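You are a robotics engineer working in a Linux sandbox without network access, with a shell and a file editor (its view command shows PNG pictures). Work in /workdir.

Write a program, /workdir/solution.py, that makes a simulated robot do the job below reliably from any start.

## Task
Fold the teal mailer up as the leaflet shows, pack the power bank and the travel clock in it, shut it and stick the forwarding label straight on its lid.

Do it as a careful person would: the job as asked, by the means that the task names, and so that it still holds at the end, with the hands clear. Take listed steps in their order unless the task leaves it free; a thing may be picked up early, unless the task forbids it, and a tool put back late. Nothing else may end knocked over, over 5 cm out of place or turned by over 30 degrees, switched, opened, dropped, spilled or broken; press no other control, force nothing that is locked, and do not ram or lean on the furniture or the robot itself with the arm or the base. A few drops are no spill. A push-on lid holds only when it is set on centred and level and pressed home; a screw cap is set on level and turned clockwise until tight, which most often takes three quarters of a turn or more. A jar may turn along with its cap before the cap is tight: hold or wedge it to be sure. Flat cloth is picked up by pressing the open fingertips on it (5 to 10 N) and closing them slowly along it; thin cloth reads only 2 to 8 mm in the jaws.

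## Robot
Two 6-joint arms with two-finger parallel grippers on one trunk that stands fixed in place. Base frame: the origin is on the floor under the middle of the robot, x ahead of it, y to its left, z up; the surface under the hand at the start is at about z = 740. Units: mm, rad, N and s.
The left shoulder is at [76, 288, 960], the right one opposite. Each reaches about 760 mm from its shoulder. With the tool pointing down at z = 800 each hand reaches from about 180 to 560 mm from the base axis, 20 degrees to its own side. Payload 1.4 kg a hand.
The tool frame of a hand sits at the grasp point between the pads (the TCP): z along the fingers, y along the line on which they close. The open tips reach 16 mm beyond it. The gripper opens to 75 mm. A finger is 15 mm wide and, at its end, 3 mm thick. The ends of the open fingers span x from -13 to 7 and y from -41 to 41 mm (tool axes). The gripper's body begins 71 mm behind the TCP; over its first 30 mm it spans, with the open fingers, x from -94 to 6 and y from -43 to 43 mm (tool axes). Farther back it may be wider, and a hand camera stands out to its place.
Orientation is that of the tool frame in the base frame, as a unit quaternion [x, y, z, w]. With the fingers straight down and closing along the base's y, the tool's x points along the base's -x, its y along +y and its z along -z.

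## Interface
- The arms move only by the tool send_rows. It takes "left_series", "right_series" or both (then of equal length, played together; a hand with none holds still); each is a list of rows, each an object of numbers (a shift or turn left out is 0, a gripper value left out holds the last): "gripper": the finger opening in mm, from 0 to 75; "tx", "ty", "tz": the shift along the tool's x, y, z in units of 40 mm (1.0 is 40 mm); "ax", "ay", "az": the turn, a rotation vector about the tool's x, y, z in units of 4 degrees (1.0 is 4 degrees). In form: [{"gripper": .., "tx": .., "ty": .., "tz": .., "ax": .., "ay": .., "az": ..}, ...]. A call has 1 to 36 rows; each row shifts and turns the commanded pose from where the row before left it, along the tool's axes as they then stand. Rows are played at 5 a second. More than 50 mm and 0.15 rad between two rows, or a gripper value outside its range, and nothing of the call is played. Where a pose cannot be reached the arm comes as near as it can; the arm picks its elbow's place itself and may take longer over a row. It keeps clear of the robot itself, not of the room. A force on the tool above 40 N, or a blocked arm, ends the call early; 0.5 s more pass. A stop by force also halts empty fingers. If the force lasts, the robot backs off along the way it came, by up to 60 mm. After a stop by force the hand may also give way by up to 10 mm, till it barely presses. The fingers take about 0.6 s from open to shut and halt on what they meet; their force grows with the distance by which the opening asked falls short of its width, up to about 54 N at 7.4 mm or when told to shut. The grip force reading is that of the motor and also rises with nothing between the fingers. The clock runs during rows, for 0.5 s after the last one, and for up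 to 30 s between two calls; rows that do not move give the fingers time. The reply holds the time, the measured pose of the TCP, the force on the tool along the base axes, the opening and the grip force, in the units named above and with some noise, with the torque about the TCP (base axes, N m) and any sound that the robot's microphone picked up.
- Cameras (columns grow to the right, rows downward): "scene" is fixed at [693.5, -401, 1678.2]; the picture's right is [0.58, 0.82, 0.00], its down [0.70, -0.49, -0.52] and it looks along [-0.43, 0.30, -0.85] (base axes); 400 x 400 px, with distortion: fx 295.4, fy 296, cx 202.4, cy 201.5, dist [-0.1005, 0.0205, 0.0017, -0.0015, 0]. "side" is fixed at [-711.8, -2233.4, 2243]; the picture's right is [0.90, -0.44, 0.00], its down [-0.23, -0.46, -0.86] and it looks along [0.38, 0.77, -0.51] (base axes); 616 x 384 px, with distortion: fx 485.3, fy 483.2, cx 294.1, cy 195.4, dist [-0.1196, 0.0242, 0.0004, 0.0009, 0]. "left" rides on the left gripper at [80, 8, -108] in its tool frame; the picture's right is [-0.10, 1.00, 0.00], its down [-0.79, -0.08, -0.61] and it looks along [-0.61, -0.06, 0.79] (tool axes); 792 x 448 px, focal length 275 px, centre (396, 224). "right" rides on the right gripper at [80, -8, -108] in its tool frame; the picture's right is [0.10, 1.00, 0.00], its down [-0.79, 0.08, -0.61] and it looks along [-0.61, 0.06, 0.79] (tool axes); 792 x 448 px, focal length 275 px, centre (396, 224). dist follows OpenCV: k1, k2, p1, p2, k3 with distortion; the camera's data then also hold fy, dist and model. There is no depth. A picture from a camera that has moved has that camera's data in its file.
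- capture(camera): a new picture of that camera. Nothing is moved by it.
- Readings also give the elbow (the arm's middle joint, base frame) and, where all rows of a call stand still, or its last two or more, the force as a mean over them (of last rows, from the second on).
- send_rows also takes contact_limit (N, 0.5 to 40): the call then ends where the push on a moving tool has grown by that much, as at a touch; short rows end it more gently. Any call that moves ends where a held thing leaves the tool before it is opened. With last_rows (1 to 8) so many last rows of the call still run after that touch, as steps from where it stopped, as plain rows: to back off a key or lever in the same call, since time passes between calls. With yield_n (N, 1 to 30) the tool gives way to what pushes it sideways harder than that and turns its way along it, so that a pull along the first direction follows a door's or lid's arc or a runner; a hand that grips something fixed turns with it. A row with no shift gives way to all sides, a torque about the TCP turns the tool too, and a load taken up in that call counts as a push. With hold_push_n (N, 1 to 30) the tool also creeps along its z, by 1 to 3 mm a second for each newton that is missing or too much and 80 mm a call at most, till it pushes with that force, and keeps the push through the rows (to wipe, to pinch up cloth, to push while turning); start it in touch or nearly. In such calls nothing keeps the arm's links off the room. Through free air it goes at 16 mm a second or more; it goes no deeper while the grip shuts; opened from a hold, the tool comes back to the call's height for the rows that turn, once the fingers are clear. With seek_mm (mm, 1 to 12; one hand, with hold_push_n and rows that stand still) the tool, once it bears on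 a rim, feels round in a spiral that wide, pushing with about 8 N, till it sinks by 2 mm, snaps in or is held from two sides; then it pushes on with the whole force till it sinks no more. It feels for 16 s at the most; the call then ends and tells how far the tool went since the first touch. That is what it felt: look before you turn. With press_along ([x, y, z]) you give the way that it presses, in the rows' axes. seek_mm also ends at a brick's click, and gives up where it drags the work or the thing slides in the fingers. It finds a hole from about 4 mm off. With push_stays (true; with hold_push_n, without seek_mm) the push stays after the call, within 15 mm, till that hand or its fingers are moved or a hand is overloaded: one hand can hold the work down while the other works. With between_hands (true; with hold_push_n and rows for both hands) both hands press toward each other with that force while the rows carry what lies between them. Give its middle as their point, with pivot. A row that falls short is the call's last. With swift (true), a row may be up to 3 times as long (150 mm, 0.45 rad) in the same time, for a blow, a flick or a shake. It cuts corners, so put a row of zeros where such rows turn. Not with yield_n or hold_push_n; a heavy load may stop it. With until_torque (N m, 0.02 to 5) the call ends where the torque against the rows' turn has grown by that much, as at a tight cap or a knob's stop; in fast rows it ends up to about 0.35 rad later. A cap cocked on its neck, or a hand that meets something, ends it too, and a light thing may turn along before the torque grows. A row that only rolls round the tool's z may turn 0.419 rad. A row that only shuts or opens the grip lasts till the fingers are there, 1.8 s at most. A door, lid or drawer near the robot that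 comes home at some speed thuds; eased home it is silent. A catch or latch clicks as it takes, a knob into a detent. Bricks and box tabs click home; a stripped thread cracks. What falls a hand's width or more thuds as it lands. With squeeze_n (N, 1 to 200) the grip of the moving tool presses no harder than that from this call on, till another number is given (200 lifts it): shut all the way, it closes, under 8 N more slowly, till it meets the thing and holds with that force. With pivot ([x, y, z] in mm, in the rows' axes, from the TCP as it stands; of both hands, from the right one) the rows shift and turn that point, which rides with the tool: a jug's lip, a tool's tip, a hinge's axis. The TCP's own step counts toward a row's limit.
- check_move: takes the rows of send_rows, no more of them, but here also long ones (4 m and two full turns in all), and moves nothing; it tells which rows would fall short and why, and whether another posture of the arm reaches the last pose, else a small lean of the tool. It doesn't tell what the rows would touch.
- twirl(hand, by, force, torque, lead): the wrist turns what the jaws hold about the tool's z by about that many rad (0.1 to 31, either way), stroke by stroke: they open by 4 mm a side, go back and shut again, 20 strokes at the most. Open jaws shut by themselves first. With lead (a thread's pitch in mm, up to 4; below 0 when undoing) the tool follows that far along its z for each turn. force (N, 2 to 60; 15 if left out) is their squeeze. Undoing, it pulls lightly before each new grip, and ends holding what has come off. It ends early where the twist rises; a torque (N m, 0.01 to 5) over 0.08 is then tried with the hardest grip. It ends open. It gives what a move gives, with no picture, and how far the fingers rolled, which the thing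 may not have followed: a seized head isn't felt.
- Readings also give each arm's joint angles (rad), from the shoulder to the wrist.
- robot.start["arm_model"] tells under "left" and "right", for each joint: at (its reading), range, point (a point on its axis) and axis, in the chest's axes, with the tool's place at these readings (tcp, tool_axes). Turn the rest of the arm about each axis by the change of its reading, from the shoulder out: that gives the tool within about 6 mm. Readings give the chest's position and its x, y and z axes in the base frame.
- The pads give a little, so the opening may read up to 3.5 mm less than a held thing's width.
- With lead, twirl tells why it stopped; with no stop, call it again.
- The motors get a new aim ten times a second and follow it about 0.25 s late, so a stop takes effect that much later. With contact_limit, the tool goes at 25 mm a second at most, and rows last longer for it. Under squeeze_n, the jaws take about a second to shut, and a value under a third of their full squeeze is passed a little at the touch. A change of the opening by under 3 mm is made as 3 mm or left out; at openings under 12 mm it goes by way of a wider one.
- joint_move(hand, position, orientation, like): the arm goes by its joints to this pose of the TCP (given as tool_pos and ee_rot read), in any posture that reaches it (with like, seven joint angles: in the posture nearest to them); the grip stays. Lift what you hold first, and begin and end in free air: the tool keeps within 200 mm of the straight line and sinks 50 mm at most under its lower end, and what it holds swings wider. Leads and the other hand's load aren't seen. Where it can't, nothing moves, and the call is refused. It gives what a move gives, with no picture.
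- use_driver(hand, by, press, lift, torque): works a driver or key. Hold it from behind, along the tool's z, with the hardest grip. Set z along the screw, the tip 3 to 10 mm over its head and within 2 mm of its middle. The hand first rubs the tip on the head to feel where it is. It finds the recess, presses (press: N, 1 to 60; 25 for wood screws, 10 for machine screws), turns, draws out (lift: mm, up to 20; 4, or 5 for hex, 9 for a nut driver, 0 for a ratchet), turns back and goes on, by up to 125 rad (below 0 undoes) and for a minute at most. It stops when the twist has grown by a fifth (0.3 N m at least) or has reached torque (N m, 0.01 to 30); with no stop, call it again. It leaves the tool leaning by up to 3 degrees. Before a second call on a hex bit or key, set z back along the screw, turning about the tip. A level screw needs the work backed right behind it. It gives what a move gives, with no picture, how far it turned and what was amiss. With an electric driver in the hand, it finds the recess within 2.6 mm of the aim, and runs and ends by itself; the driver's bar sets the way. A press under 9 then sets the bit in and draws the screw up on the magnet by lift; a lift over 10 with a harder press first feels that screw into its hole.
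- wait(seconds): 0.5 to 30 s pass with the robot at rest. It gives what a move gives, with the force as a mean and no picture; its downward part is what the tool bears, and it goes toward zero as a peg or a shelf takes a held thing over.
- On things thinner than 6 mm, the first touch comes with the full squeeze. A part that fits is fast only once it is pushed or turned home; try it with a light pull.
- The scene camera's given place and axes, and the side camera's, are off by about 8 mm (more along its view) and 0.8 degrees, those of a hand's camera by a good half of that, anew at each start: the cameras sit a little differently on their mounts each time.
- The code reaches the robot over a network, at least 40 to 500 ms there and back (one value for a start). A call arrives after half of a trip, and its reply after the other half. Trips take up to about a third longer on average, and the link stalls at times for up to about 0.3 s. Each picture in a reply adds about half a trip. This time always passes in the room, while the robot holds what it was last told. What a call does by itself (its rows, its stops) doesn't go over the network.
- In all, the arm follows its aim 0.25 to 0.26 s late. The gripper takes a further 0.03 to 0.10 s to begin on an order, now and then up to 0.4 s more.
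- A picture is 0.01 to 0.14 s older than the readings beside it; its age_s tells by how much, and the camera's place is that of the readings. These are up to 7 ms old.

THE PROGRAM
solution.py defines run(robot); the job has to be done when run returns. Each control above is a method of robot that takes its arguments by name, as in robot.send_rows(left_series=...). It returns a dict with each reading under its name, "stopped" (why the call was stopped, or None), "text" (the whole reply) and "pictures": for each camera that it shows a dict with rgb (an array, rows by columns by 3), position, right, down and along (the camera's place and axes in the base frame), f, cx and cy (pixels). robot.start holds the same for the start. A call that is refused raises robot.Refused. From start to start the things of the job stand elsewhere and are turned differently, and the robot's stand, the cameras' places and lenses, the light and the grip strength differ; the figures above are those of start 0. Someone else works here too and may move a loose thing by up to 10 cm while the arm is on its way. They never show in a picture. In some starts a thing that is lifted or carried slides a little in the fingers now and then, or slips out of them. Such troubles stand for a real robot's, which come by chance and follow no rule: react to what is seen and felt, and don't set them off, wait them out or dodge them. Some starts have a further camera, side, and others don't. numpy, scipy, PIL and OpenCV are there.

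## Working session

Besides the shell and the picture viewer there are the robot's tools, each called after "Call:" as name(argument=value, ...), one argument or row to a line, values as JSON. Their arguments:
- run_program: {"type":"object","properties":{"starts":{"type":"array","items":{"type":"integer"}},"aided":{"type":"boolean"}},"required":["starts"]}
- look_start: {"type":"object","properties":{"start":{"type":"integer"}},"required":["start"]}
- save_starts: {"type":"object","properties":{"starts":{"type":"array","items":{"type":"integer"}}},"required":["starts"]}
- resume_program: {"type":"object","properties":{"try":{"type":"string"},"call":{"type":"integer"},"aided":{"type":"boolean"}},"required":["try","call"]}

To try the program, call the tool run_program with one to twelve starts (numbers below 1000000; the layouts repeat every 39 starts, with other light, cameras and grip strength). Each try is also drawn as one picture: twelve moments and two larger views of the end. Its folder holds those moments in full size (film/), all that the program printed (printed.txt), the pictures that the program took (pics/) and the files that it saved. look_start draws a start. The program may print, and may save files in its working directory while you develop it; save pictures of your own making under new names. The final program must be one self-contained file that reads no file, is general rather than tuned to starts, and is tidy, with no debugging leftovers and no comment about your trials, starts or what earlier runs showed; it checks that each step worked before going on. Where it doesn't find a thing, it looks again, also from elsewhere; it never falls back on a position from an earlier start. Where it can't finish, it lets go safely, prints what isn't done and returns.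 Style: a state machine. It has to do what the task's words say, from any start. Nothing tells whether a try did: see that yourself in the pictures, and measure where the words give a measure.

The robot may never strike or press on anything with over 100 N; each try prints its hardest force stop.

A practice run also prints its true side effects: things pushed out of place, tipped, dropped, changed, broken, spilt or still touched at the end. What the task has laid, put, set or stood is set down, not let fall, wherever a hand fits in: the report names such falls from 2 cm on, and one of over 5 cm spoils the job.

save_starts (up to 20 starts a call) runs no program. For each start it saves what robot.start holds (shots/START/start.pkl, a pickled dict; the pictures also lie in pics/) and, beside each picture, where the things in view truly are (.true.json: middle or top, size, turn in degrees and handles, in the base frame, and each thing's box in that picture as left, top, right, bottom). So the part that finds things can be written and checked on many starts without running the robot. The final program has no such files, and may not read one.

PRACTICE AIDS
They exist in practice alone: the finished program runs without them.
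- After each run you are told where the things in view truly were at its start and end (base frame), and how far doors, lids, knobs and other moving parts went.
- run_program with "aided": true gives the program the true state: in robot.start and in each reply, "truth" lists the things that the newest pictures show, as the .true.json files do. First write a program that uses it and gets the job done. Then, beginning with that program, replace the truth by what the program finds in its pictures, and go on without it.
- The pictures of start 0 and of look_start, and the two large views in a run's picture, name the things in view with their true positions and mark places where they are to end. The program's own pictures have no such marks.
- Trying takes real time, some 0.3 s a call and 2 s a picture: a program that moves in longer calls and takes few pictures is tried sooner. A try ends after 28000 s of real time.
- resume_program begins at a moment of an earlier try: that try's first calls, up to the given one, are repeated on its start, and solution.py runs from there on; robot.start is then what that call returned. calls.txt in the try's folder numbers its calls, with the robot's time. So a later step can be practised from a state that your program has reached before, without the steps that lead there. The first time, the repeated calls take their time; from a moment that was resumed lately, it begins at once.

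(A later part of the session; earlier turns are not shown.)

```bash
cd /workdir && cat src/job.py
```

```text
# ---------------------------------------------------------------- the job

class State(enum.Enum):
    SURVEY = 'finding the things'
    RAISE_EAR = 'raising a front ear'
    RAISE_FRONT = 'raising the front wall'
    FOLD_FRONT = 'folding the front wall'
    FOLD_BACK = 'folding the back wall'
    FOLD_EARS = 'folding the ears'
    ROLL_SIDES = 'rolling in the sides'
    PACK = 'packing the power bank and the travel clock'
    BEND_TUCK = 'folding the tuck flap'
    CURL_WINGS = 'folding the wings'
    SHUT = 'shutting the lid'
    PEEL_LABEL = 'peeling off the label'
    LAY_LABEL = 'laying the label on the lid'
    PRESS_LABEL = 'pressing the label down'
    FINISH = 'checking the parcel'
    RECOVER = 'letting go and looking again'
    GIVE_UP = 'giving up'
    DONE = 'done'


class Job(Bench):
    """The state machine. Each state checks its own goal: it moves on if that is met, else works and comes up again."""
    MOST_VISITS = 14

    def __init__(self, robot):
        super().__init__(robot)
        self.troubles = Setback, robot.Refused
        self.state = self.pending = State.SURVEY
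        self.visits, self.tries, self.staged = Counter(), Counter(), None
        self.items = [Thing('power bank', (46, 88, 17), 'white', 8), Thing('travel clock', (54, 72, 18), 'red', 7)]
        self.label = Thing('forwarding label', (*2 * LABEL, 0), 'white', 0)
        self.rolled, self.parked, self.packed, self.former = set(), set(), {}, {}

    def run(self):
        while self.state is not State.DONE:
            self.state = self.step(self.state)

    def step(self, state):
        self.visits[state] += 1
        if state not in (State.RECOVER, State.GIVE_UP):
            self.pending = state
        if self.visits[state] > self.MOST_VISITS * (1 + (state is State.RECOVER)):
            return State.GIVE_UP
        try:
            return getattr(self, state.name.lower())()
        except self.troubles as trouble:
            print(f'While {state.value}: {trouble}.')
            return State.DONE if state is State.GIVE_UP else State.RECOVER

    def measure(self, name, bar):
        """The angle of a crease, known well enough to tell on which side of a bar it lies."""
        if not self.inspect(name, np.clip(abs(self.belief.angle(name) - bar) / 2.5, 3.5, 6)):
            self.belief.expect(name, self.former.pop(name, self.belief.angle(name)), 25)
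            if not self.inspect(name, 5):
                raise Setback(f'cannot make out how the {name} stands')
        return self.belief.angle(name)

    def short(self, name, least):
        """Whether a crease needs more work; each finished try lowers the bar a little."""
        least -= 3 * self.tries[name]
        return self.measure(name, least) < least

    def expect(self, **angles):
        """A stroke is about to bring creases to some angles, or may fail to."""
        for name, angle in angles.items():
            self.former[name] = self.belief.angle(name)
            self.belief.expect(name, angle, max(12, abs(angle - self.former[name]) / 4))

    def site(self, fold):
        """A place with room for a fold, a stroke and a hold for it; items that are in the way are set aside."""
        loose = [item for item in self.unpacked if item.name not in self.parked]
        with self.planner.ignoring(item.name for item in loose):
            place, work, hold = self.planner.station(fold, self.hold)
            swept = [rim_at(place, work.shapes)]
            if loose and not self.belief.lies_at(place):
                swept.append(rim_at(self.planner.passage(place), self.belief.shape))
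        for item in loose:
            gaps = [item.block.gaps(points).min() for points in swept]
            gaps += [(item.block.gaps(stroke.balls[0]) - Bulk.RADII).min() for stroke in (work, hold) if stroke]
            if min(gaps) < 18:
                self.pick(item, ANY_GRIP)
                self.set_aside()
        return place, work, hold

    def stage(self, fold):
        """Bring the mailer to where a fold has room and hold it there. Gives the stroke for it, another if it comes up again."""
        if fold is self.staged and self.latest:
            self.planner.failures[self.latest.key] += 1
        self.staged, self.latest = fold, None
        place, work, hold = self.site(fold)
        for _ in range(12):
            if self.belief.lies_at(place):
                break
            if self.belief.angle('front') > 70:
                self.carry(place, TRAY_CLAMP if len(self.rolled) == 2 else FRONT_CLAMP, hold)
            else:
                self.drag(place)
                place, work, hold = self.site(fold)
        else:
            raise Setback('the mailer will not go to its place')
        if hold:
            self.take(hold)
            self.bear()
        else:
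            self.release()
            self.stand_back([OTHER[work.hand]])
        return self.choose(fold.works, work.hand, work)

    # ---- finding things

    @property
    def unpacked(self):
        return [item for item in self.items if item.name not in self.packed]

    def survey(self):
        shots = self.overview()
        self.belief.put((400, 25, -90), 150, 100)
        if not (self.locate(shots[2], 150, range(0, 360, 30)) and self.locate(shots[3], 50, [0])):
            raise Setback('the mailer was not found')
        for shot in shots[:2] + shots[4:]:
            self.learn([shot], reaches=(24, 16, 10, 6))
        self.chart(shots)
        for hand in HANDS:
            self.stand_back([OTHER[hand]])
            weights, closer = np.zeros(Belief.SIZE), []
            weights[Belief.ARM[hand]] = 1 / ArmModel.SPREAD
            for _ in range(5):
                target = apply(self.belief.box(), self.planner.random.uniform((-90, -70, 0), (90, 90, 0)))
                outlooks = self.outlooks([hand], target, lambda shot: self.belief.gain(shot, weights), distance=(150, 230), count=12)
                closer.append(self.view(outlooks))
                self.notice(closer[-1], 0.3, 0.1)
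            self.belief.see_fingertips(closer + [shot for shot in shots if shot.hand == hand])
        self.chart(shots)
        for thing in self.items + [self.label]:
            if thing.pose is None:
                self.seek(thing)
                self.chart(shots)
        return State.RAISE_EAR

    def chart(self, shots):
        """Note where the things are, and where the table is bare."""
        for shot in shots:
            self.belief.aim(shot, self.belief.mean)
        for thing in self.items + [self.label]:
            self.spot(thing, shots)
        self.planner.ground = Ground(shots, self.belief.box() @ BLANK.frames(self.belief.shape), self.planner.blocks.values())

    def spot(self, thing, shots):
        """Look in some pictures for an item on the table, or for the label on its feeder, with its x axis pointing off it."""
        grounds = [(FEEDER_TOP, 'dark')] if thing is self.label else [(TABLE_Z, 'table')]
        matches = [(*match, shot) for shot in shots for ground in grounds for match in thing.find(shot, *ground)]
        if not matches:
            return False
        _, pose, shot = min(matches, key=lambda match: match[0])
        if thing is self.label:
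            sides = np.array([[(way * x, y, 0) for x in (50, 70, 90) for y in (-30, 0, 30)] for way in BOTH])
            dark = Colours(sample(shot.image, shot.pixels(apply(pose, sides)))).dark.mean(1)
            thing.pose = pose @ frame(rot_z(180 * dark.argmin()))
            self.planner.blocks['feeder'] = Block(thing.pose @ frame(None, (-49, 0, -38)), (60, 60, 38))
        else:
            thing.put(pose)
            self.planner.blocks[thing.name] = thing.block
        return True

    def seek(self, thing):
        """Look for a thing where it was last seen, then all over the table."""
        last = (430, 350 if thing is self.label else -300, TABLE_Z) if thing.pose is None else thing.pose[:3, 3]
        places = sorted(itertools.product((320, 560), range(-440, 441, 220), [TABLE_Z]), key=lambda place: np.linalg.norm(np.subtract(place, last)))
        for target in np.array([last] + places):
            hand = max(self.free_hands, key=lambda hand: SIDE[hand] * target[1])
            self.stand_back([OTHER[hand]])
            if self.spot(thing, [self.gaze(hand, target)]):
                return
        raise Setback(f'the {thing.name} was not found')

    # ---- folding the tray

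    def raise_ear(self):
        if not self.short(FIRST_EAR, 19):
            return State.RAISE_FRONT
        stroke = self.stage(RAISE_EAR)
        self.approach(stroke)
        self.expect(**{FIRST_EAR: 20})
        self.leg(stroke, 'press', rest=2)
        self.leg(stroke, 'shut', rest=3, squeeze_n=13)
        self.leg(stroke, 'roll', angle=7, rest=2)
        self.leg(stroke, 'open', rest=1)
        self.leg(stroke, 'leave', squeeze_n=200)
        self.look(stroke.hand, 4, 1.5)
        return State.RAISE_EAR

    def bite(self, stroke, **angles):
        """Take a flap by its faces."""
        self.approach(stroke)
        self.expect(**angles)
        self.leg(stroke, 'in', step=6, rest=1)
        self.leg(stroke, 'shut', rest=3)
        self.shut_on(stroke.hand, 1, 5)

    def swing(self, stroke, iron, **angles):
        """Fold a bitten flap over, iron its crease for some seconds, and ease it back to where it will stay."""
        self.expect(**angles)
        self.leg(stroke, 'over', step=9, rest=1)
        if iron:
            self.press(stroke, 'iron', rest=1)
            self.rig.pause(iron)
        self.leg(stroke, 'back', step=8, rest=2)
        self.rig.grip(stroke.hand, 36)
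        self.leg(stroke, 'leave')
        self.look(stroke.hand, 10, 3)

    def raise_front(self):
        if not self.short('front', 36):
            return State.FOLD_FRONT
        if self.short(FIRST_EAR, 17):
            return State.RAISE_EAR
        stroke = self.stage(RAISE_FRONT)
        self.bite(stroke, **{FIRST_EAR: 25})
        self.release()
        self.stand_back([OTHER[stroke.hand]])
        self.swing(stroke, 0, front=45)
        return State.RAISE_FRONT

    def fold_front(self):
        if not self.short('front', 82):
            return State.FOLD_BACK
        stroke = self.stage(FOLD_FRONT)
        self.bite(stroke)
        self.swing(stroke, 8, front=90, front_earL=-20, front_earR=-20)
        self.tries['front'] += 1
        return State.FOLD_FRONT

    def fold_back(self):
        if not self.short('back', 80):
            return State.FOLD_EARS
        stroke = self.stage(FOLD_BACK)
        if stroke.legs['in'].raised:
            self.steer(frame(None, 30 * UP))
            self.belief.lift(24, 4)
        self.bite(stroke, **{BACK_EAR: 10})
        self.belief.lift(0, 0)
        stroke.reshape(BLANK.changed(self.belief.shape, back=stroke.shapes[0, BLANK.index['back']]))
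        goals = {self.hold.hand: self.anchor, stroke.hand: self.belief.box() @ stroke.legs['shut'].poses}
        self.rig.play({hand: self.rig.along(hand, goal, step=8) for hand, goal in goals.items()}, rest=2)
        self.release()
        self.stand_back([OTHER[stroke.hand]])
        self.swing(stroke, 8, back=86, back_earL=0, back_earR=0)
        self.tries['back'] += 1
        return State.FOLD_BACK

    def poke(self, fold, **angles):
        stroke = self.stage(fold)
        self.approach(stroke)
        self.expect(**angles)
        self.follow(stroke, 'over')
        self.leg(stroke, 'back', step=8)
        self.leg(stroke, 'leave')
        self.belief.loosen(0, 0, 4)
        self.look(stroke.hand)

    def lying(self, end):
        """Whether a side still lies on the table."""
        return sum(map(self.belief.angle, side_panels(end)[:3])) < LYING

    def open_ear(self, ends):
        """An ear, at some ends, that would be in the way of its side."""
        return next((ear for ear in sorted(FOLD_EAR) if ear[-1] in ends and self.lying(ear[-1]) and self.short(ear, 80)), None)

    def fold_ears(self):
        ear = self.open_ear('LR')
        if ear is None:
            return State.ROLL_SIDES
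        wing = {'wing' + ear[-1]: self.belief.angle('wing' + ear[-1])} if ear.startswith('back') else {}
        self.poke(FOLD_EAR[ear], **{ear: 88}, **wing)
        self.tries[ear] += 1
        return State.FOLD_EARS

    def roll_sides(self):
        end = next((end for end in 'LR' if end not in self.rolled), None)
        if end is None:
            return State.PACK
        if self.rig.clicks >= 2:
            self.belief.lock(front=89.5, back=89.5, **dict(zip(side_panels(end), (89.5, 82, 97.5, 89.5, 89.5))))
            self.rolled.add(end)
            self.rig.clicks = 0
            self.look(ROLL[end].stations[0][0], 6, 2)
        elif self.open_ear(end):
            return State.FOLD_EARS
        elif self.measure('wing' + end, 9) > 9:
            self.poke(FLATTEN[end], **{'wing' + end: 0})
        elif not self.rolled and self.short('back', 85):
            self.nudge(self.stage(NUDGE))
        else:
            self.roll(end, self.stage(ROLL[end]))
        return State.ROLL_SIDES

    def nudge(self, stroke):
        self.approach(stroke)
        self.expect(back=87)
        self.leg(stroke, 'push', step=8, rest=2)
        self.leg(stroke, 'leave', step=6)
        self.look(stroke.hand)
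        self.tries['back'] += 1

    def roll(self, end, stroke):
        """Get a finger under a side, tilting the mailer if that side lies flat, and roll it in."""
        hand, near, panels = stroke.hand, stroke.legs['near'], side_panels(end)[:3]
        if self.lying(end):
            self.latest = stroke
            self.travel(hand, self.belief.box() @ near.poses[0], near.openings[0])
            self.look(hand)
            box, edge = self.belief.box(), -SIGN[end] * FLOOR_X * X
            self.steer(box @ placed(rot_y(-8 * SIGN[end]), edge, edge) @ inverse(box))
            self.rig.move(hand, box @ backed(near.poses[1], [0, -30]), step=8, rest=2)
            self.bear()
            self.expect(**dict(zip(panels, (50, 10, 3))))
        else:
            self.approach(stroke)
        self.leg(stroke, 'up', step=8)
        self.follow(stroke, 'over')
        self.expect(**dict(zip(panels, (51, 53, 62))))
        for i in range(3):
            self.leg(stroke, 'down', slice(i, i + 1), step=5, rest=1)
        self.release()
        self.stand_back([OTHER[hand]])
        self.seat(stroke)

    def seat(self, stroke):
        """Pinch a rolled side and rock it till its tabs click; pinching it aslant frees tabs that catch on the floor."""
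        caught = True
        for _ in range(5):
            self.leg(stroke, 'wide' if caught else 'loose', step=5, angle=4, rest=1)
            self.rig.grip(stroke.hand, 0, rest=4, squeeze_n=30)
            self.leg(stroke, 'level', angle=2.5, rest=3)
            self.shut_on(stroke.hand, 6, 28)
            caught = self.arms[stroke.hand].width > 11
            if not caught and self.rig.clicks < 2:
                self.leg(stroke, 'seat', angle=2.5, rest=2)
            self.leg(stroke, 'ease', rest=1)
            if self.rig.clicks >= 2:
                break
        self.leg(stroke, 'loose', step=5, angle=4, rest=1, squeeze_n=200)
        self.leg(stroke, 'leave')
        if self.rig.clicks < 2:
            raise Setback('the tabs did not click home')

    # ---- packing

    def grasp(self, item, kinds):
        """The first of some kinds of grip for which there is room, and a stroke that takes an item with it."""
        take = thing_stroke(inverse(self.belief.box()) @ item.pose, item.half)
        with self.planner.ignoring([item.name]):
            for kind in kinds:
                stroke = self.planner.best([Family(take, **kind)], 'right')
                if stroke:
                    return kind, stroke
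        raise Setback(f'the {item.name} is out of reach')

    def moved(self, item, stroke):
        """Look whether an item is still where a stroke has it; the stroke follows a small shift."""
        before, box, shot = item.pose, self.belief.box(), self.rig.shot(stroke.hand)
        if not (self.spot(item, [shot]) or item.stays(shot, 6)):
            self.seek(item)
            return True
        stroke.shift(inverse(box) @ item.pose @ inverse(before) @ box)
        return (np.array(apart(before, item.pose)) > (14, 10)).any()

    def pick(self, item, *kinds):
        """Take an item up from the table. Gives the kind of grip."""
        self.release()
        self.stand_back(['left'])
        for _ in range(5):
            kind, stroke = self.grasp(item, kinds)
            near = stroke.legs['near']
            self.travel('right', self.belief.box() @ near.poses[0], near.openings[0])
            if not self.moved(item, stroke):
                self.arrive(stroke, 'near', slice(1, None), tolerance=2)
                if not self.moved(item, stroke):
                    break
        else:
            raise Setback(f'the {item.name} does not stay put')
        self.leg(stroke, 'near', slice(1, None))
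        self.leg(stroke, 'in', step=6, rest=2)
        self.rig.grip('right', 0, rest=6, squeeze_n=25)
        self.loads['right'] = Load(item, stroke, item.points_in(self.arms['right'].tool))
        del self.planner.blocks[item.name]
        self.check_load()
        self.leg(stroke, 'near', slice(1, None), rest=1)
        self.check_load()
        return kind

    def check_load(self):
        item = self.loads['right'].thing
        if abs(self.arms['right'].width - 2 * item.half[0]) > 8:
            del self.loads['right']
            item.pose = frame(item.pose[:3, :3], (*self.arms['right'].tool[:2, 3], TABLE_Z))
            raise Setback(f'the {item.name} is not in the fingers')

    def set_down(self, stroke):
        self.check_load()
        self.leg(stroke, 'in', step=5, rest=2)
        self.rig.grip('right', stroke.legs['in'].openings[0], squeeze_n=200)
        del self.loads['right']
        self.leg(stroke, 'near', slice(None, None, -1), rest=1)

    def set_aside(self):
        """Put the item that is held on the table, well out of the mailer's way."""
        item, grip, _ = self.loads['right']
        box, planner = self.belief.box(), self.planner
        card = BLANK.gaps(box @ BLANK.frames(self.belief.shape), PARKING).min(0)
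        room = np.min([planner.thing_gaps(PARKING), planner.ground.support(PARKING), card, np.full(len(card), 85)], 0)
        worth = 3 * room + np.minimum(np.linalg.norm(PARKING[:, :2] - FLAT_PLACE[:2], axis=1), 400)
        poses = [frame(rot_z(yaw), place) for place in PARKING[np.argsort(-worth)[:8]] for yaw in (65, 90, 115, 245, 270, 295)]
        families = [Family(thing_stroke(inverse(box) @ pose, item.half), skew=[0], **grip.kept('facing', 'lean', 'tilt', 'along')) for pose in poses]
        stroke = self.choose(families, 'right')
        self.travel('right', box @ stroke.legs['near'].poses[1], 0)
        self.set_down(stroke)
        item.pose = poses[families.index(stroke.family)]
        planner.blocks[item.name] = item.block
        self.parked.add(item.name)

    def inside(self, item, shot):
        """Whether a picture shows an item in the mailer; notes the floor that it covers."""
        cells = item.cells_inside(shot, self.belief.box(), self.belief.shape)
        if len(cells) > 25:
            self.packed[item.name] = cells
            self.planner.blocks.pop(item.name, None)
        return item.name in self.packed

    def slot_for(self, item):
        """Where in the mailer an item goes: beside the other if there is room, else on it."""
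        filled = np.concatenate([np.zeros((0, 3)), *self.packed.values()])
        overlap, x = min(((np.abs(filled[:, 0] - x) < item.half[0] - 3).sum(), x) for x in (-SLOT, SLOT))
        pose = frame(None, (x, 4, CARD / 2 + (filled[:, 2].max() if overlap > 20 else 0)))
        return Family(thing_stroke(pose, item.half, 8), facing=BOTH, lean=(30, 35), tilt=[-10 * np.sign(x)], skew=[0], along=[0])

    def pack(self):
        if not self.unpacked:
            return State.BEND_TUCK
        item = self.unpacked[0]
        if item.name not in self.planner.blocks:
            shot = self.gaze('right', self.belief.box()[:3, 3])
            self.notice(shot)
            if not self.inside(item, shot):
                self.seek(item)
            return State.PACK
        stroke = self.stage(Fold([self.slot_for(item)], [], PACKING_PLACE))
        if self.pick(item, dict(LEVEL_GRIP, **stroke.kept('lean')), ANY_GRIP) is ANY_GRIP:
            self.set_aside()
            return State.PACK
        self.approach(stroke)
        self.set_down(stroke)
        self.inside(item, self.rig.shot('right'))
        return State.PACK

    # ---- shutting

    def bend_tuck(self):
        if not self.short('tuck', 50):
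            return State.CURL_WINGS
        stroke = self.stage(BEND_TUCK)
        self.bite(stroke)
        self.swing(stroke, 0, tuck=58, lid=0)
        self.tries['tuck'] += 1
        return State.BEND_TUCK

    def curl_wings(self):
        for end in 'LR':
            wing = 'wing' + end
            if self.short(wing, 84):
                stroke = self.stage(CURL[end])
                self.approach(stroke)
                self.expect(**{wing: 88})
                self.follow(stroke, 'over', slice(1, None), tolerance=6, most=12)
                self.leg(stroke, 'shut', step=5, rest=3, squeeze_n=15)
                self.leg(stroke, 'back', step=6, squeeze_n=200)
                self.leg(stroke, 'leave')
                self.belief.loosen(0, 0, 4)
                self.look(stroke.hand)
                self.tries[wing] += 1
                return State.CURL_WINGS
        return State.SHUT

    def shut(self):
        if not self.short('lid', 86):
            return State.PEEL_LABEL
        if self.belief.angle('lid') > 76:
            self.take(self.stage(PRESS_LID))
            self.release()
            self.expect(lid=89)
            self.tries['lid'] += 1
            return State.SHUT
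        stroke = self.stage(SHUT)
        self.approach(stroke)
        self.expect(lid=90, tuck=90)
        offset = self.follow(stroke, 'over', slice(1, None), 3, rest=1)
        for name in ('shut', 'swing', 'lower', 'press'):
            offset = self.follow(stroke, name, tolerance=3, offset=offset, rest=1)
        self.leg(stroke, 'leave', step=6)
        self.look(stroke.hand, 6, 2)
        return State.SHUT

    # ---- the label

    def laying(self, grip):
        """The strokes that can lay the label after another has taken it."""
        return [Family(lay_stroke, slope=(25, 30, 35), **grip.kept('side', 'lean', 'along'))]

    def peeling(self):
        edge = inverse(self.belief.box()) @ self.label.pose @ frame(None, (LABEL[0] - OVERHANG) * X)
        return [Family(peel_stroke(edge), **LABEL_GRIP)]

    def peel_label(self):
        self.stand_back()
        self.seek(self.label)
        strokes = self.planner.strokes(self.peeling(), self.belief.box(), self.belief.shape, ['left'], count=30, limit=300)
        stroke = next((stroke for stroke in strokes if self.planner.best(self.laying(stroke), 'left')), None)
        if stroke is None:
            raise Setback('the left hand has no room to take the label and lay it')
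        near = stroke.legs['near']
        self.travel('left', self.belief.box() @ near.poses[0], near.openings[0])
        self.arrive(stroke, 'near', slice(1, None))
        if self.visits[State.PEEL_LABEL] < 3 and not self.label.stays(self.rig.shot('left')):
            raise Setback('the label has moved')
        self.arrive(stroke, 'in', step=6)
        for i in range(4):
            self.leg(stroke, 'shut', slice(i, i + 1), step=3, rest=1)
        self.rig.grip('left', 0)
        self.loads['left'] = Load(self.label, stroke, self.label.points_in(self.belief.box() @ stroke.legs['in'].poses[0]))
        self.leg(stroke, 'peel', step=5, rest=4)
        self.leg(stroke, 'lift', step=5, rest=1)
        return State.LAY_LABEL

    def see_label(self, pose, hinge=None):
        """The pose of the label in a frame that it should have, over the lid, if it can be seen there."""
        for _ in range(3):
            shot = self.gaze('right', pose[:3, 3], 215)
            self.notice(shot)
            for _, seen in self.label.find(shot.within(pose), 0, 'card', hinge):
                if np.linalg.norm(seen[:3, 3]) < 50:
                    return frame(rot_z(wrap(2 * heading(seen[:3, 0])) / 2), seen[:3, 3])
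        return None

    def lay_label(self):
        if 'left' not in self.loads:
            return State.PEEL_LABEL
        stroke, arm = self.choose(self.laying(self.loads['left'].stroke), 'left'), self.arms['left']
        side, lean, along = (stroke.values[name][0] for name in ('side', 'lean', 'along'))
        tip = vectors(LABEL[0] - LABEL_BITE, along, 0)
        self.travel('left', self.belief.box() @ stroke.legs['near'].poses[0], 0)
        self.arrive(stroke, 'near', slice(1, None), step=6)
        seen = self.see_label(arm.tool @ inverse(label_grip(side, lean, 0, tip)), 0.75 * tip)
        if seen is None:
            if self.spot(self.label, [self.gaze('left', self.label.pose[:3, 3])]):
                del self.loads['left']
            raise Setback('the label is not to be seen in the fingers')
        stroke.shift(LABEL_PLACE @ inverse(seen) @ inverse(LABEL_PLACE))
        self.arrive(stroke, 'down', slice(0, 1), step=4)
        self.leg(stroke, 'down', slice(1, None), step=4, rest=1)
        self.take(self.choose(PIN, 'right'))
        self.rig.grip('left', 10)
        del self.loads['left']
        self.leg(stroke, 'out', step=4, rest=1)
        return State.PRESS_LABEL

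    def press_label(self):
        for dabs in DABS:
            self.release()
            self.stand_back(['left'])
            self.take(self.choose(dabs, 'right'))
        self.release()
        return State.FINISH

    # ---- ending

    def finish(self):
        seen = self.see_label(self.belief.box() @ LABEL_PLACE)
        if seen is None or (np.array(apart(seen, np.eye(4))) > (15, 5)).any():
            print('Not done: the label is not seen to lie straight in its place.')
        self.stand_back()
        return State.DONE

    def back_off(self, hand):
        """Bring a hand up from the work, by the first way that is open to it; an empty one opens."""
        arm = self.arms[hand]
        ways = [lifted(arm.tool, 50), frame(None, (30, 0, 50)) @ arm.tool]
        if hand not in self.loads:
            self.rig.grip(hand, min(arm.width + 30, WIDE), squeeze_n=200)
            ways.insert(0, backed(arm.tool, 60)[0])
        for goal in ways:
            q, spare = arm.model.solve(goal)
            if spare > 0 and self.planner.body_gap(Bulk.centres(arm.chain.forward(q), arm.width)) > 5:
                self.rig.move(hand, goal, step=8)
                break

    def let_go(self):
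        """Bring both hands clear."""
        self.hold = None
        self.belief.lift(0, 0)
        for hand, arm in self.arms.items():
            if arm.tool[2, 3] < TABLE_Z + 200:
                self.back_off(hand)
        self.stand_back()
        if 'right' in self.loads:
            self.set_aside()
        for hand in HANDS:
            self.go_home(hand)

    def recover(self):
        self.let_go()
        if self.pending is not State.SURVEY:
            self.belief.loosen(10, 4, 7)
            shots = self.overview()
            if not any([self.notice(shot) for shot in shots[len(shots) // 3:]]):
                raise Setback('the mailer does not look as it should')
            for item in self.unpacked:
                self.spot(item, shots)
        return self.pending

    def give_up(self):
        states = list(State)
        print('Not done:', ', '.join(state.value for state in states[states.index(self.pending):states.index(State.FINISH)]))
        self.let_go()
        return State.DONE


def run(robot):
    Job(robot).run()
```

```bash
cd /workdir && cat src/plan.py src/repertoire.py
```

```text
# ---------------------------------------------------------------- choosing strokes, places and routes

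class Leg:
    """Part of a stroke: tool poses in the box frame, with the opening, push and mailer's shape at each.

    The mailer may be raised off the table for it, and the hand may be alone, the other having let go.
    """

    def __init__(self, poses, opening, shape, point=TIP_END, touches=(), press=0.0, way=-UP):
        self.poses, self.point = poses, np.reshape(point, (-1, 3))[0]
        count = poses.shape[:-2]
        self.openings, self.shape = np.broadcast_to(opening, count), shape
        self.touches = np.isin(BLANK.names, touches)
        self.forces = np.broadcast_to(press, count)[..., None] * way
        self.raised, self.alone = 0.0, False


class Family:
    """A kind of stroke: a function that gives its cost and named legs, and the values to try for its arguments."""

    def __init__(self, build, **values):
        self.build, self.names = build, list(values)
        self.rows = np.array(list(itertools.product(*values.values())), float)

    def outline(self, shape):
        """The cost of each member, and the first and last poses of its legs."""
        cost, legs = self.build(shape, **{name: self.rows[:, [i]] for i, name in enumerate(self.names)})
        poses = [np.broadcast_to(leg.poses[..., [0, -1], :, :], (len(self.rows), 2, 4, 4)) for leg in legs.values()]
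        return np.broadcast_to(cost, (len(self.rows), 1))[:, 0], np.concatenate(poses, 1)


class Stroke:
    """One member of a family, for one hand."""

    def __init__(self, family, row, hand, shape):
        self.family, self.row, self.hand = family, row, hand
        self.values = dict(zip(family.names, family.rows[row, :, None]))
        self.margin, self.balls = 0.0, None
        self.reshape(shape)

    def reshape(self, shape):
        cost, self.legs = self.family.build(shape, **self.values)
        self.cost = float(np.sum(cost))

    def shift(self, motion):
        for leg in self.legs.values():
            leg.poses = motion @ leg.poses

    def kept(self, *names):
        """Some of its values, for a stroke that goes on with the same grip."""
        return {name: self.values[name] for name in names}

    @property
    def key(self):
        return self.family, self.row, self.hand

    def same(self, other):
        return other is not None and self.key == other.key

    @property
    def shapes(self):
        return np.concatenate([np.broadcast_to(leg.shape, (len(leg.poses), BLANK.count)) for leg in self.legs.values()])

    @property
    def shared(self):
        """The poses at which the other hand is still there."""
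        return np.concatenate([[not leg.alone] * len(leg.poses) for leg in self.legs.values()])

    def gap_to(self, balls):
        return min(map(np.min, map(Bulk.between, balls, self.balls[:, self.shared])))

    @property
    def score(self):
        return worth_of(self.margin) - self.cost


def worth_of(margin):
    """What some room is worth: nothing more once it is ample, and a tight fit is a last resort."""
    return np.minimum(margin, Planner.AMPLE) + 3 * np.minimum(margin, 0)


def rim_at(places, shapes):
    """Points along the mailer's edges in all of some shapes, for each of some places."""
    rim = apply(BLANK.frames(shapes)[..., BLANK.owner[::4], :, :], BLANK.edge[::4]).reshape(-1, 3)
    boxes = box_at(places)
    return rim @ np.swapaxes(boxes[..., :3, :3], -1, -2) + boxes[..., None, :3, 3]


def thread(ends, nodes, gaps, length, berth):
    """Corners of the shortest way between two ends, by way of some nodes, that keeps a berth where the ends allow."""
    end_gaps = gaps(ends)

    def clear(points):
        allowed = np.min([gap + 0.2 * length(points, end) for gap, end in zip(end_gaps, ends)], 0)
        return gaps(points) > np.minimum(berth, allowed) - 3
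    if clear(np.linspace(*ends, int(length(*ends) / 14) + 3)).all():
        return ends
    nodes = np.r_[ends, nodes[clear(nodes)]]
    costs, checked = length(nodes[:, None], nodes) + 40, set()
    for _ in range(400):
        before = csgraph.dijkstra(csr_matrix(costs), indices=1, return_predecessors=True)[1]
        if before[0] < 0:
            break
        way = [0]
        while way[-1] != 1:
            way.append(before[way[-1]])
        for a, b in zip(way, way[1:]):
            if (a, b) not in checked and not clear(np.linspace(nodes[a], nodes[b], int(costs[a, b] / 14))).all():
                costs[a, b] = costs[b, a] = 0
                break
            checked.add((a, b))
        else:
            return nodes[way]
    return None


class Planner:
    """Knows what is in the way, and finds strokes, places and routes that keep clear of it."""
    AMPLE, TIGHT, BERTH, APART = 14.0, -3.0, 28.0, 14.0
    SHIFTS = np.array(list(itertools.product(range(-90, 61, 30), range(-175, 141, 35), range(-36, 37, 12))), float)

    def __init__(self, arms, belief):
        self.arms, self.belief = arms, belief
        self.blocks, self.ignored, self.ground, self.failures = {}, set(), None, Counter()
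        self.random = np.random.default_rng(0)

    @contextmanager
    def ignoring(self, names):
        before, self.ignored = self.ignored, self.ignored | set(names)
        try:
            yield
        finally:
            self.ignored = before

    def thing_gaps(self, points):
        gaps = self.ground.gaps(points) if self.ground else np.full(points.shape[:-1], np.inf)
        return np.min([gaps] + [block.gaps(points) for name, block in self.blocks.items() if name not in self.ignored], 0)

    def free_gaps(self, balls, panels):
        """The least gap from an arm's balls to the table, the mailer and other things."""
        gaps = np.min([balls[..., 2] - TABLE_Z, BLANK.gaps(panels, balls).min(-2), self.thing_gaps(balls)], 0)
        return (gaps - Bulk.RADII).min(-1)

    def work_gaps(self, balls, card=np.inf):
        """Like free gaps, ball by ball, for a hand at work: the fingers' places are known best and need least room."""
        near = np.minimum(card, self.thing_gaps(balls) - Bulk.RADII)
        return np.minimum((near + 2) * Bulk.CARE, balls[..., 2] - TABLE_Z - Bulk.RADII + Bulk.AT_WORK)

    @staticmethod
    def body_gap(commanded):
        """The room left before the robot would refuse a command as too near its own stand."""
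        return (STAND.gaps(commanded) - Bulk.RADII)[..., :Bulk.LOWER].min(-1) - 20

    def clearance(self, places, shapes):
        """The room that the mailer has at each of some places, in any of some shapes."""
        points = rim_at(places, shapes)
        gaps = np.minimum(self.thing_gaps(points), np.maximum(points[..., 0] - 110, 0) + STAND.gaps(points) / 4)
        return np.minimum(gaps.min(-1), self.ground.support(places) - 45)

    def rate(self, stroke, box):
        """The least room that a stroke has, to things (mm) or to the joints' limits (degrees)."""
        arm, margins, swept = self.arms[stroke.hand], [], []
        for leg in stroke.legs.values():
            base, forces = frame(None, leg.raised * UP) @ box, rotate(box[:3, :3], leg.forces)
            q, spare = arm.model.solve(base @ leg.poses, exact=False)
            urged = q + arm.model.strain(q, forces, leg.point)
            balls, commanded = (Bulk.centres(links, leg.openings) for links in (arm.model.links(q), arm.chain.forward(urged)))
            card = BLANK.gaps(base @ BLANK.frames(leg.shape), balls) - Bulk.RADII
            card[:, leg.touches, :Bulk.FINGERS] = np.inf
            margins += [spare.min(), arm.model.spare(urged).min() + 4, self.work_gaps(balls, card.min(1)).min(),
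                        self.body_gap(commanded).min(), 50 - np.degrees(np.abs(np.diff(q, axis=0)).max(initial=0)),
                        self.ground.support(balls[forces[:, 2] < -6, :Bulk.FINGERS:Bulk.FINGERS // 2]).min(initial=99)]
            swept.append([balls, commanded])
        stroke.margin, stroke.balls = min(margins), np.concatenate(swept, 1)
        stroke.cost += 3 * self.failures[stroke.key]
        return stroke

    def strokes(self, families, box, shape, hands=HANDS, count=1, limit=80):
        """The best strokes of some families, the best first."""
        promising = []
        for family in families:
            cost, poses = family.outline(shape)
            for hand in hands:
                spare = self.arms[hand].model.solve(box @ poses, exact=False)[1].min(1)
                bound = np.minimum(spare, self.AMPLE) - cost
                promising += [(bound[row], family, row, hand) for row in np.flatnonzero(spare > 0)]
        promising.sort(key=lambda entry: -entry[0])
        found = []
        for bound, family, row, hand in promising[:limit]:
            if len(found) >= count and found[count - 1].score >= bound:
                break
            stroke = self.rate(Stroke(family, row, hand, shape), box)
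            if stroke.margin > self.TIGHT:
                found = sorted(found + [stroke], key=lambda s: -s.score)
        return found[:count]

    def best(self, families, hand, planned=None):
        """The best stroke for a hand, where the mailer and the other hand are now."""
        box, shape = self.belief.box(), self.belief.shape
        found = self.strokes(families, box, shape, [hand], count=24, limit=150)
        if planned:
            found.append(self.rate(Stroke(*planned.key, shape), box))
        for stroke in found:
            stroke.margin = min(stroke.margin, stroke.gap_to(self.arms[OTHER[hand]].balls) - self.APART / 2)
        return max((stroke for stroke in found if stroke.margin > self.TIGHT), key=lambda stroke: stroke.score, default=None)

    def pair(self, works, holds, box, shape, hand, kept=None):
        """The best stroke for a hand, with a hold for the other if any are named. Gives score, margin, stroke and hold."""
        best = -np.inf, 0, None, None
        workers = self.strokes(works, box, shape, [hand], count=6 if holds else 1)
        if not workers or not holds:
            return (workers[0].score, workers[0].margin, workers[0], None) if workers else best
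        panels = box @ BLANK.frames(workers[0].shapes[workers[0].shared])
        for hold in self.strokes(holds, box, shape, [OTHER[hand]], count=30):
            pressed = hold.balls[:, -1]
            card = (BLANK.gaps(panels, pressed[0]) - Bulk.RADII + 2) * Bulk.CARE
            card[:, hold.legs['press'].touches, :Bulk.FINGERS] = np.inf
            for work in workers:
                margin = min(work.margin, hold.margin, card.min())
                cost = work.cost + hold.cost - 3 * hold.same(kept)
                if worth_of(margin) - cost > best[0]:
                    margin = min(margin, work.gap_to(pressed) - self.APART)
                    if margin > self.TIGHT and worth_of(margin) - cost > best[0]:
                        best = worth_of(margin) - cost, margin, work, hold
        return best

    def station(self, fold, kept=None):
        """A place for the mailer, at or near one of a fold's stations, with a stroke and a hold for it."""
        here, shape, options = self.belief.place, self.belief.shape, []
        for hand, *nominal in fold.stations:
            elsewhere = self.SHIFTS[~self.belief.lies_at(nominal + self.SHIFTS)]
            shifts = np.r_[[[*(here[:2] - nominal[:2]), wrap(here[2] - nominal[2])]], elsewhere]
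            costs = np.linalg.norm(shifts / (30, 40, 10), axis=1) + (abs(shifts[0, 2]) / 60 + 1.5) * (np.arange(len(shifts)) > 0)
            roomy = self.clearance(nominal + shifts, shape) > 12
            options += [(cost, hand, place) for cost, place in zip(costs[roomy], (nominal + shifts)[roomy]) if cost < 8]
        best, tried = (-np.inf, 0), 0
        for cost, hand, place in sorted(options, key=lambda option: option[0])[:150]:
            score, margin, work, hold = self.pair(fold.works, fold.holds, box_at(place), shape, hand, kept)
            if work and score - cost > best[0] and self.clearance(place, work.shapes) > 8:
                best = score - cost, margin, place, work, hold
            tried += best[1] > 0
            if best[1] >= fold.ample - 0.15 * tried and tried > 0:
                break
        if best[0] == -np.inf:
            raise Setback('there is no place with room for the next fold')
        return best[2:]

    def passage(self, goal):
        """Places by way of which the mailer can slide to a goal."""
        start, shape = self.belief.place, self.belief.shape
        short = wrap(goal[2] - start[2])

        def length(a, b):
            return np.linalg.norm((a - b) * (1, 1, 3.5), axis=-1)
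        for berth, twist in itertools.product((15, 7, 0), (short, short - 360 * np.sign(short))):
            ends = np.array([start, (*goal[:2], start[2] + twist)])
            nodes = self.random.uniform((260 + 4 * berth, -170, ends[:, 2].min() - 10), (490, 170, ends[:, 2].max() + 10), (250, 3))
            corners = thread(ends, nodes, lambda places: self.clearance(places, shape), length, berth)
            if corners is not None:
                return np.concatenate([np.linspace(a, b, int(length(a, b) / 20) + 2)[1:] for a, b in zip(corners, corners[1:])])
        raise Setback('the mailer has no free way')

    def reach(self, hold, places):
        """Along how many of some places a hold can take the mailer, with what margin, and the arm's balls on the way."""
        model, leg = self.arms[hold.hand].model, hold.legs['press']
        q, spare = model.solve(box_at(places) @ leg.poses[-1], exact=False)
        balls = Bulk.centres(model.links(q), leg.openings[-1])
        margins = np.min([spare, self.work_gaps(balls).min(-1), self.body_gap(balls) + 2 * leg.forces[-1, 2]], 0)
        count = np.argmax(np.r_[margins < 2, True])
        return count, margins[:count].min(initial=min(hold.margin, self.AMPLE)), balls

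    def handle(self, families, places, wanted):
        """The hold that takes the mailer farthest along some places, and how many of them; wanted ones come first."""
        best = -np.inf, None, 0
        for hold in self.strokes(families, self.belief.box(), self.belief.shape, count=60, limit=200):
            count, margin, _ = self.reach(hold, places)
            if count >= min(3, len(places)):
                score = 2 * count + 30 * (count == len(places)) + margin - hold.cost + 12 * sum(map(hold.same, wanted))
                best = max(best, (score, hold, count), key=lambda entry: entry[0])
        if best[1] is None:
            raise Setback('no hand can shift the mailer')
        return best[1:]

    def draggers(self, families, places, most=95.0):
        """Two fingertip holds, well apart, that take the flat mailer farthest along some places, and how many of them."""
        box, options = self.belief.box(), {hand: [] for hand in HANDS}
        overshot = places + 0.3 * (places - self.belief.place)
        for family, hand in itertools.product(families, HANDS):
            for hold in self.strokes([family], box, self.belief.shape, [hand], count=4, limit=8):
                leg = hold.legs['press']
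                track = apply(np.r_[[box], box_at(places)], apply(leg.poses[-1], leg.point))
                way = np.cumsum(np.linalg.norm(np.diff(track, axis=0), axis=1))
                count, margin, balls = self.reach(hold, overshot[(way < most) & (self.ground.support(track[1:]) > 15)])
                options[hand].append((count, margin - hold.cost, track[0], balls, hold))
        pairs = [(3 * min(a[0], b[0]) + min(a[1], b[1]) + 0.1 * min(np.linalg.norm(a[2] - b[2]), 260), a, b)
                 for a, b in itertools.product(*options.values()) if min(a[0], b[0]) and np.linalg.norm(a[2] - b[2]) > 170]
        for _, a, b in sorted(pairs, key=lambda pair: -pair[0])[:150]:
            count = min(a[0], b[0])
            if a[4].gap_to(b[4].balls[:, -1]) > 30 and min(Bulk.between(a[3][i], b[3][i]).min() for i in (count // 2, count - 1)) > 30:
                return (a[4], b[4]), count
        raise Setback('the hands cannot drag the mailer')

    def route(self, hand, goal, opening, load=None):
        """Joint angles by way of which the hand gets to a frame, clear of everything; load is points of what it holds."""
        arm, others = self.arms[hand], self.arms[OTHER[hand]].balls
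        panels = self.belief.box() @ BLANK.frames(self.belief.shape)

        def gaps(q):
            links = arm.model.links(q)
            balls, commanded = Bulk.centres(links, opening), Bulk.centres(arm.chain.forward(q), opening)
            arms = np.minimum(Bulk.between(balls, others[0]), Bulk.between(commanded, others[1])).min(-1)
            least = [self.free_gaps(balls, panels), arms, self.body_gap(commanded) + 14]
            if load is not None:
                points = apply(links[0][:, None], load)
                least += [BLANK.gaps(panels, points).min((1, 2)), self.thing_gaps(points).min(1), points[..., 2].min(1) - TABLE_Z]
            return np.min(least, 0)

        def length(a, b):
            return np.linalg.norm((a - b) * (400, 400, 330, 230, 180, 110), axis=-1)
        ends = np.array([arm.q, arm.joint_path(goal)])
        backed = [frame(None, up * UP) @ T @ frame(None, -back * UP) for T in (arm.tool, goal)
                  for back, up in ((40, 0), (90, 0), (0, 40), (0, 90), (60, 60), (30, 150))]
        backed, spare = arm.model.solve(np.array(backed), exact=False)
        for spread in (1, 1.6):
            about = ends[0] + self.random.uniform(-0.2, 1.2, (90, 1)) * (ends[1] - ends[0])
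            about += spread * self.random.normal((0, -0.25, 0, -0.1, 0, 0), (0.3, 0.3, 0.25, 0.4, 0.3, 0.4), (90, 6))
            nodes = np.r_[backed[spare > 0], np.clip(about, *(arm.chain.limits + (0.15, -0.15)).T)]
            corners = thread(ends, nodes, gaps, length, self.BERTH / spread)
            if corners is not None:
                return self.paced(corners, length)
        raise Setback(f'the {hand} hand has no free way')

    @staticmethod
    def paced(corners, length):
        """Rows along straight lines of joint angles, slow at the corners."""
        rows = []
        for a, b in zip(corners, corners[1:]):
            t = np.linspace(0, 1, int(length(a, b) / 32) + 3)[1:, None]
            rows.append(a + (b - a) * (t - 0.7 * np.sin(2 * np.pi * t) / (2 * np.pi)))
        return np.concatenate(rows)

    def views(self, hand, target, steepness=(30, 85), distance=(160, 290), count=24):
        """Some tool frames from which a hand's camera has a target in its clear half, each with its planned shot."""
        arm, other, draw = self.arms[hand], self.arms[OTHER[hand]].balls[0], self.random.uniform
        ahead = rotate(rot_z(draw(0, 360, 700)) @ rot_y(draw(*steepness, 700)), X)
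        axes = pointing(ahead, self.random.normal(size=(700, 3))) @ rot_x(draw(-24, -8, 700)) @ rot_y(draw(-25, 25, 700))
        tools = frame(axes, target - draw(*distance, (700, 1)) * ahead) @ inverse(arm.model.mount)
        q, spare = arm.model.solve(tools, exact=False)
        tools, q = tools[spare > 8][:5 * count], q[spare > 8][:5 * count]
        balls = Bulk.centres(arm.model.links(q), WIDE)
        gaps = [self.free_gaps(balls, self.belief.box() @ BLANK.frames(self.belief.shape)),
                Bulk.between(balls, other).min(-1) - 15, self.body_gap(balls)]
        return [(tools[i], Shot(arm, q[i], [balls[i], other])) for i in np.flatnonzero(np.min(gaps, 0) > 25)[:count]]


# ---------------------------------------------------------------- the folds: strokes, holds and stations

class Fold:
    """Strokes for one piece of work, holds for the other hand, stations (hand, x, y, yaw), and the room that will do."""

    def __init__(self, works, holds, *stations, ample=9.0):
        self.works, self.holds, self.stations, self.ample = works, holds, stations, ample


def station(end, x, y, yaw):
    """A station for the right hand at the R end, or its mirror image for the left hand at the L end."""
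    return ('right', x, y, yaw) if end == 'R' else ('left', x, -y, -180 - yaw)


BOTH, ROUND = (1, -1), range(0, 360, 30)
FLAT = ['floor'] + [name + end for name in ('outer', 'top', 'inner') for end in SIGN]
FIRST_EAR, BACK_EAR, FLAT_PLACE = 'front_earL', 'back_earR', (400, -40, -119)
UPRIGHT = 88.5

DRAGS = [Family(press_stroke(BLANK.names, push=6.0), x=[x], y=[y], facing=ROUND, lean=(5, 20))
         for x, y in ((-180, 0), (-120, 0), (-45, 0), (45, 0), (120, 0), (180, 0), (0, -20), (-40, 90), (40, 90), (-45, 175), (45, 175), (0, 245))]
FLAP_HOLD = [Family(press_stroke(FLAT, opening=50.0, push=10.0), x=(80, 120), y=[0], facing=ROUND, lean=(10, 25))]
FRONT_CLAMP = [Family(clamp_stroke('front', 7.0, UPRIGHT), side=BOTH, lean=(0, 15, 30, 42), along=(-40, -22, 22, 40))]
SIDE_CLAMP = {end: [Family(clamp_stroke('outer' + end, 9.0), side=BOTH, lean=(15, 30, 45, 55), along=(-20, 0, 20))] for end in SIGN}
TRAY_CLAMP = FRONT_CLAMP + SIDE_CLAMP['R'] + SIDE_CLAMP['L']

RAISE_EAR = Fold([Family(pinch_stroke(FIRST_EAR), side=BOTH, lean=(0, 10, 20), along=[78])], [], ('left', *FLAT_PLACE))
RAISE_FRONT = Fold([Family(wall_stroke(FIRST_EAR, 104, 52), side=[1], lean=[40], along=[98], slope=[45], middle=[0], last=[0])],
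                   FLAP_HOLD, ('left', *FLAT_PLACE))
FOLD_FRONT = Fold([Family(flap_stroke('front'), side=[1], lean=(20, 30, 40, 50), along=(-50, -25, 25, 50))], [], ('right', *FLAT_PLACE), ample=7)
FOLD_BACK = Fold([Family(wall_stroke(BACK_EAR, aloft=True), side=[-1], lean=range(-38, -13, 6), along=[100], slope=[50],
                         middle=[0], last=[-25])], FRONT_CLAMP, ('right', 430, 10, -123), ample=4.5)
NUDGE = Fold([Family(nudge_stroke(end), lean=(20, 35, 50, 60), slope=(50, 65, 80, 90), twist=ROUND) for end in SIGN], FRONT_CLAMP,
             *(station(end, 420, 20, yaw) for end in SIGN for yaw in (-90, -120)), ample=6)
FOLD_EAR, FLATTEN, ROLL, CURL = {}, {}, {}, {}
for END, S in SIGN.items():
    FOLD_EAR['back_ear' + END] = Fold(
        [Family(poke_stroke('back_ear' + END, 160, sink=0.5), up=[S], along=(76 * S, 82 * S), lean=(35, 45, 55), twist=ROUND,
                first=(-20, -5, 10), last=(15, 30))], FRONT_CLAMP, station(END, 420, 20, -122), ample=4.5)
    FOLD_EAR['front_ear' + END] = Fold(
        [Family(poke_stroke('front_ear' + END, 156), up=BOTH, along=[-90 * S], lean=(20, 32, 45, 58), twist=ROUND,
                first=(-35, -20, -5), last=(15, 30, 45))], FRONT_CLAMP, station(END, 420, 20, -106))
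    FLATTEN[END] = Fold([Family(poke_stroke('wing' + END, -14, rest=0), up=BOTH, along=[178 * S], lean=(0, 20, 40), twist=ROUND,
                                first=(35, 55, 75), last=[130])], FRONT_CLAMP, station(END, 420, 20, -90))
    ROLL[END] = Fold([Family(roll_stroke(END), side=BOTH, lean=(10, 20, 30), along=(-15, 0, 15))], FRONT_CLAMP, station(END, 420, 20, -90))
    CURL[END] = Fold([Family(curl_stroke('wing' + END), side=BOTH, lean=(-50, -35, -20, 0, 20, 35, 50), along=[165 * S],
                             first=(-35, -20, 0), last=(0, 12))], SIDE_CLAMP['L' if END == 'R' else 'R'], station(END, 430, 0, -130), ample=4.5)
BEND_TUCK = Fold([Family(tuck_stroke(), side=BOTH, lean=range(-45, 46, 15), along=(-25, 0, 25), slope=(3, 15, 30), back=(10, 20, 30, 40))],
                 TRAY_CLAMP, station('L', 430, 10, -133), station('R', 430, 10, -133))
SHUTTING_PLACE = 'right', 420, -30, -130
SHUT = Fold([Family(close_stroke(), side=BOTH, lean=range(-30, 31, 15), along=(-25, 0, 25))], [], SHUTTING_PLACE)
PRESS_LID = Fold([Family(press_stroke(BLANK.names, WALL, 40.0, 12.0), x=[0], y=[-38], facing=ROUND, lean=(0, 15, 30))], [], SHUTTING_PLACE)

SLOT, PACKING_PLACE = 28.5, ('right', 420, 20, -92)
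LEVEL_GRIP = dict(facing=BOTH, tilt=(0, 5, -5), skew=(0, 10, -10), along=[0])
ANY_GRIP = dict(facing=BOTH, lean=(-10, 10, 25, 35, 45), tilt=(0, 5, -5, 10, -10), skew=(0, 10, -10, 18, -18), along=(0, 15, -15))
PARKING = np.array(list(itertools.product(range(290, 531, 40), range(-520, -279, 30), [TABLE_Z])))

LABEL_GRIP = dict(side=BOTH, lean=range(-30, 31, 10), slope=(25, 35, 45, 55, 62, 70), along=(42, -42))
PIN, *DABS = ([Family(press_stroke(BLANK.names, WALL), x=[LABEL_PLACE[0, 3] + x], y=[LABEL_PLACE[1, 3] + y], facing=ROUND, lean=(0, 15, 30, 45))]
              for x, y in ((0, 12), (0, -24), (-40, -24), (40, -24), (40, 24), (-40, 24)))
```

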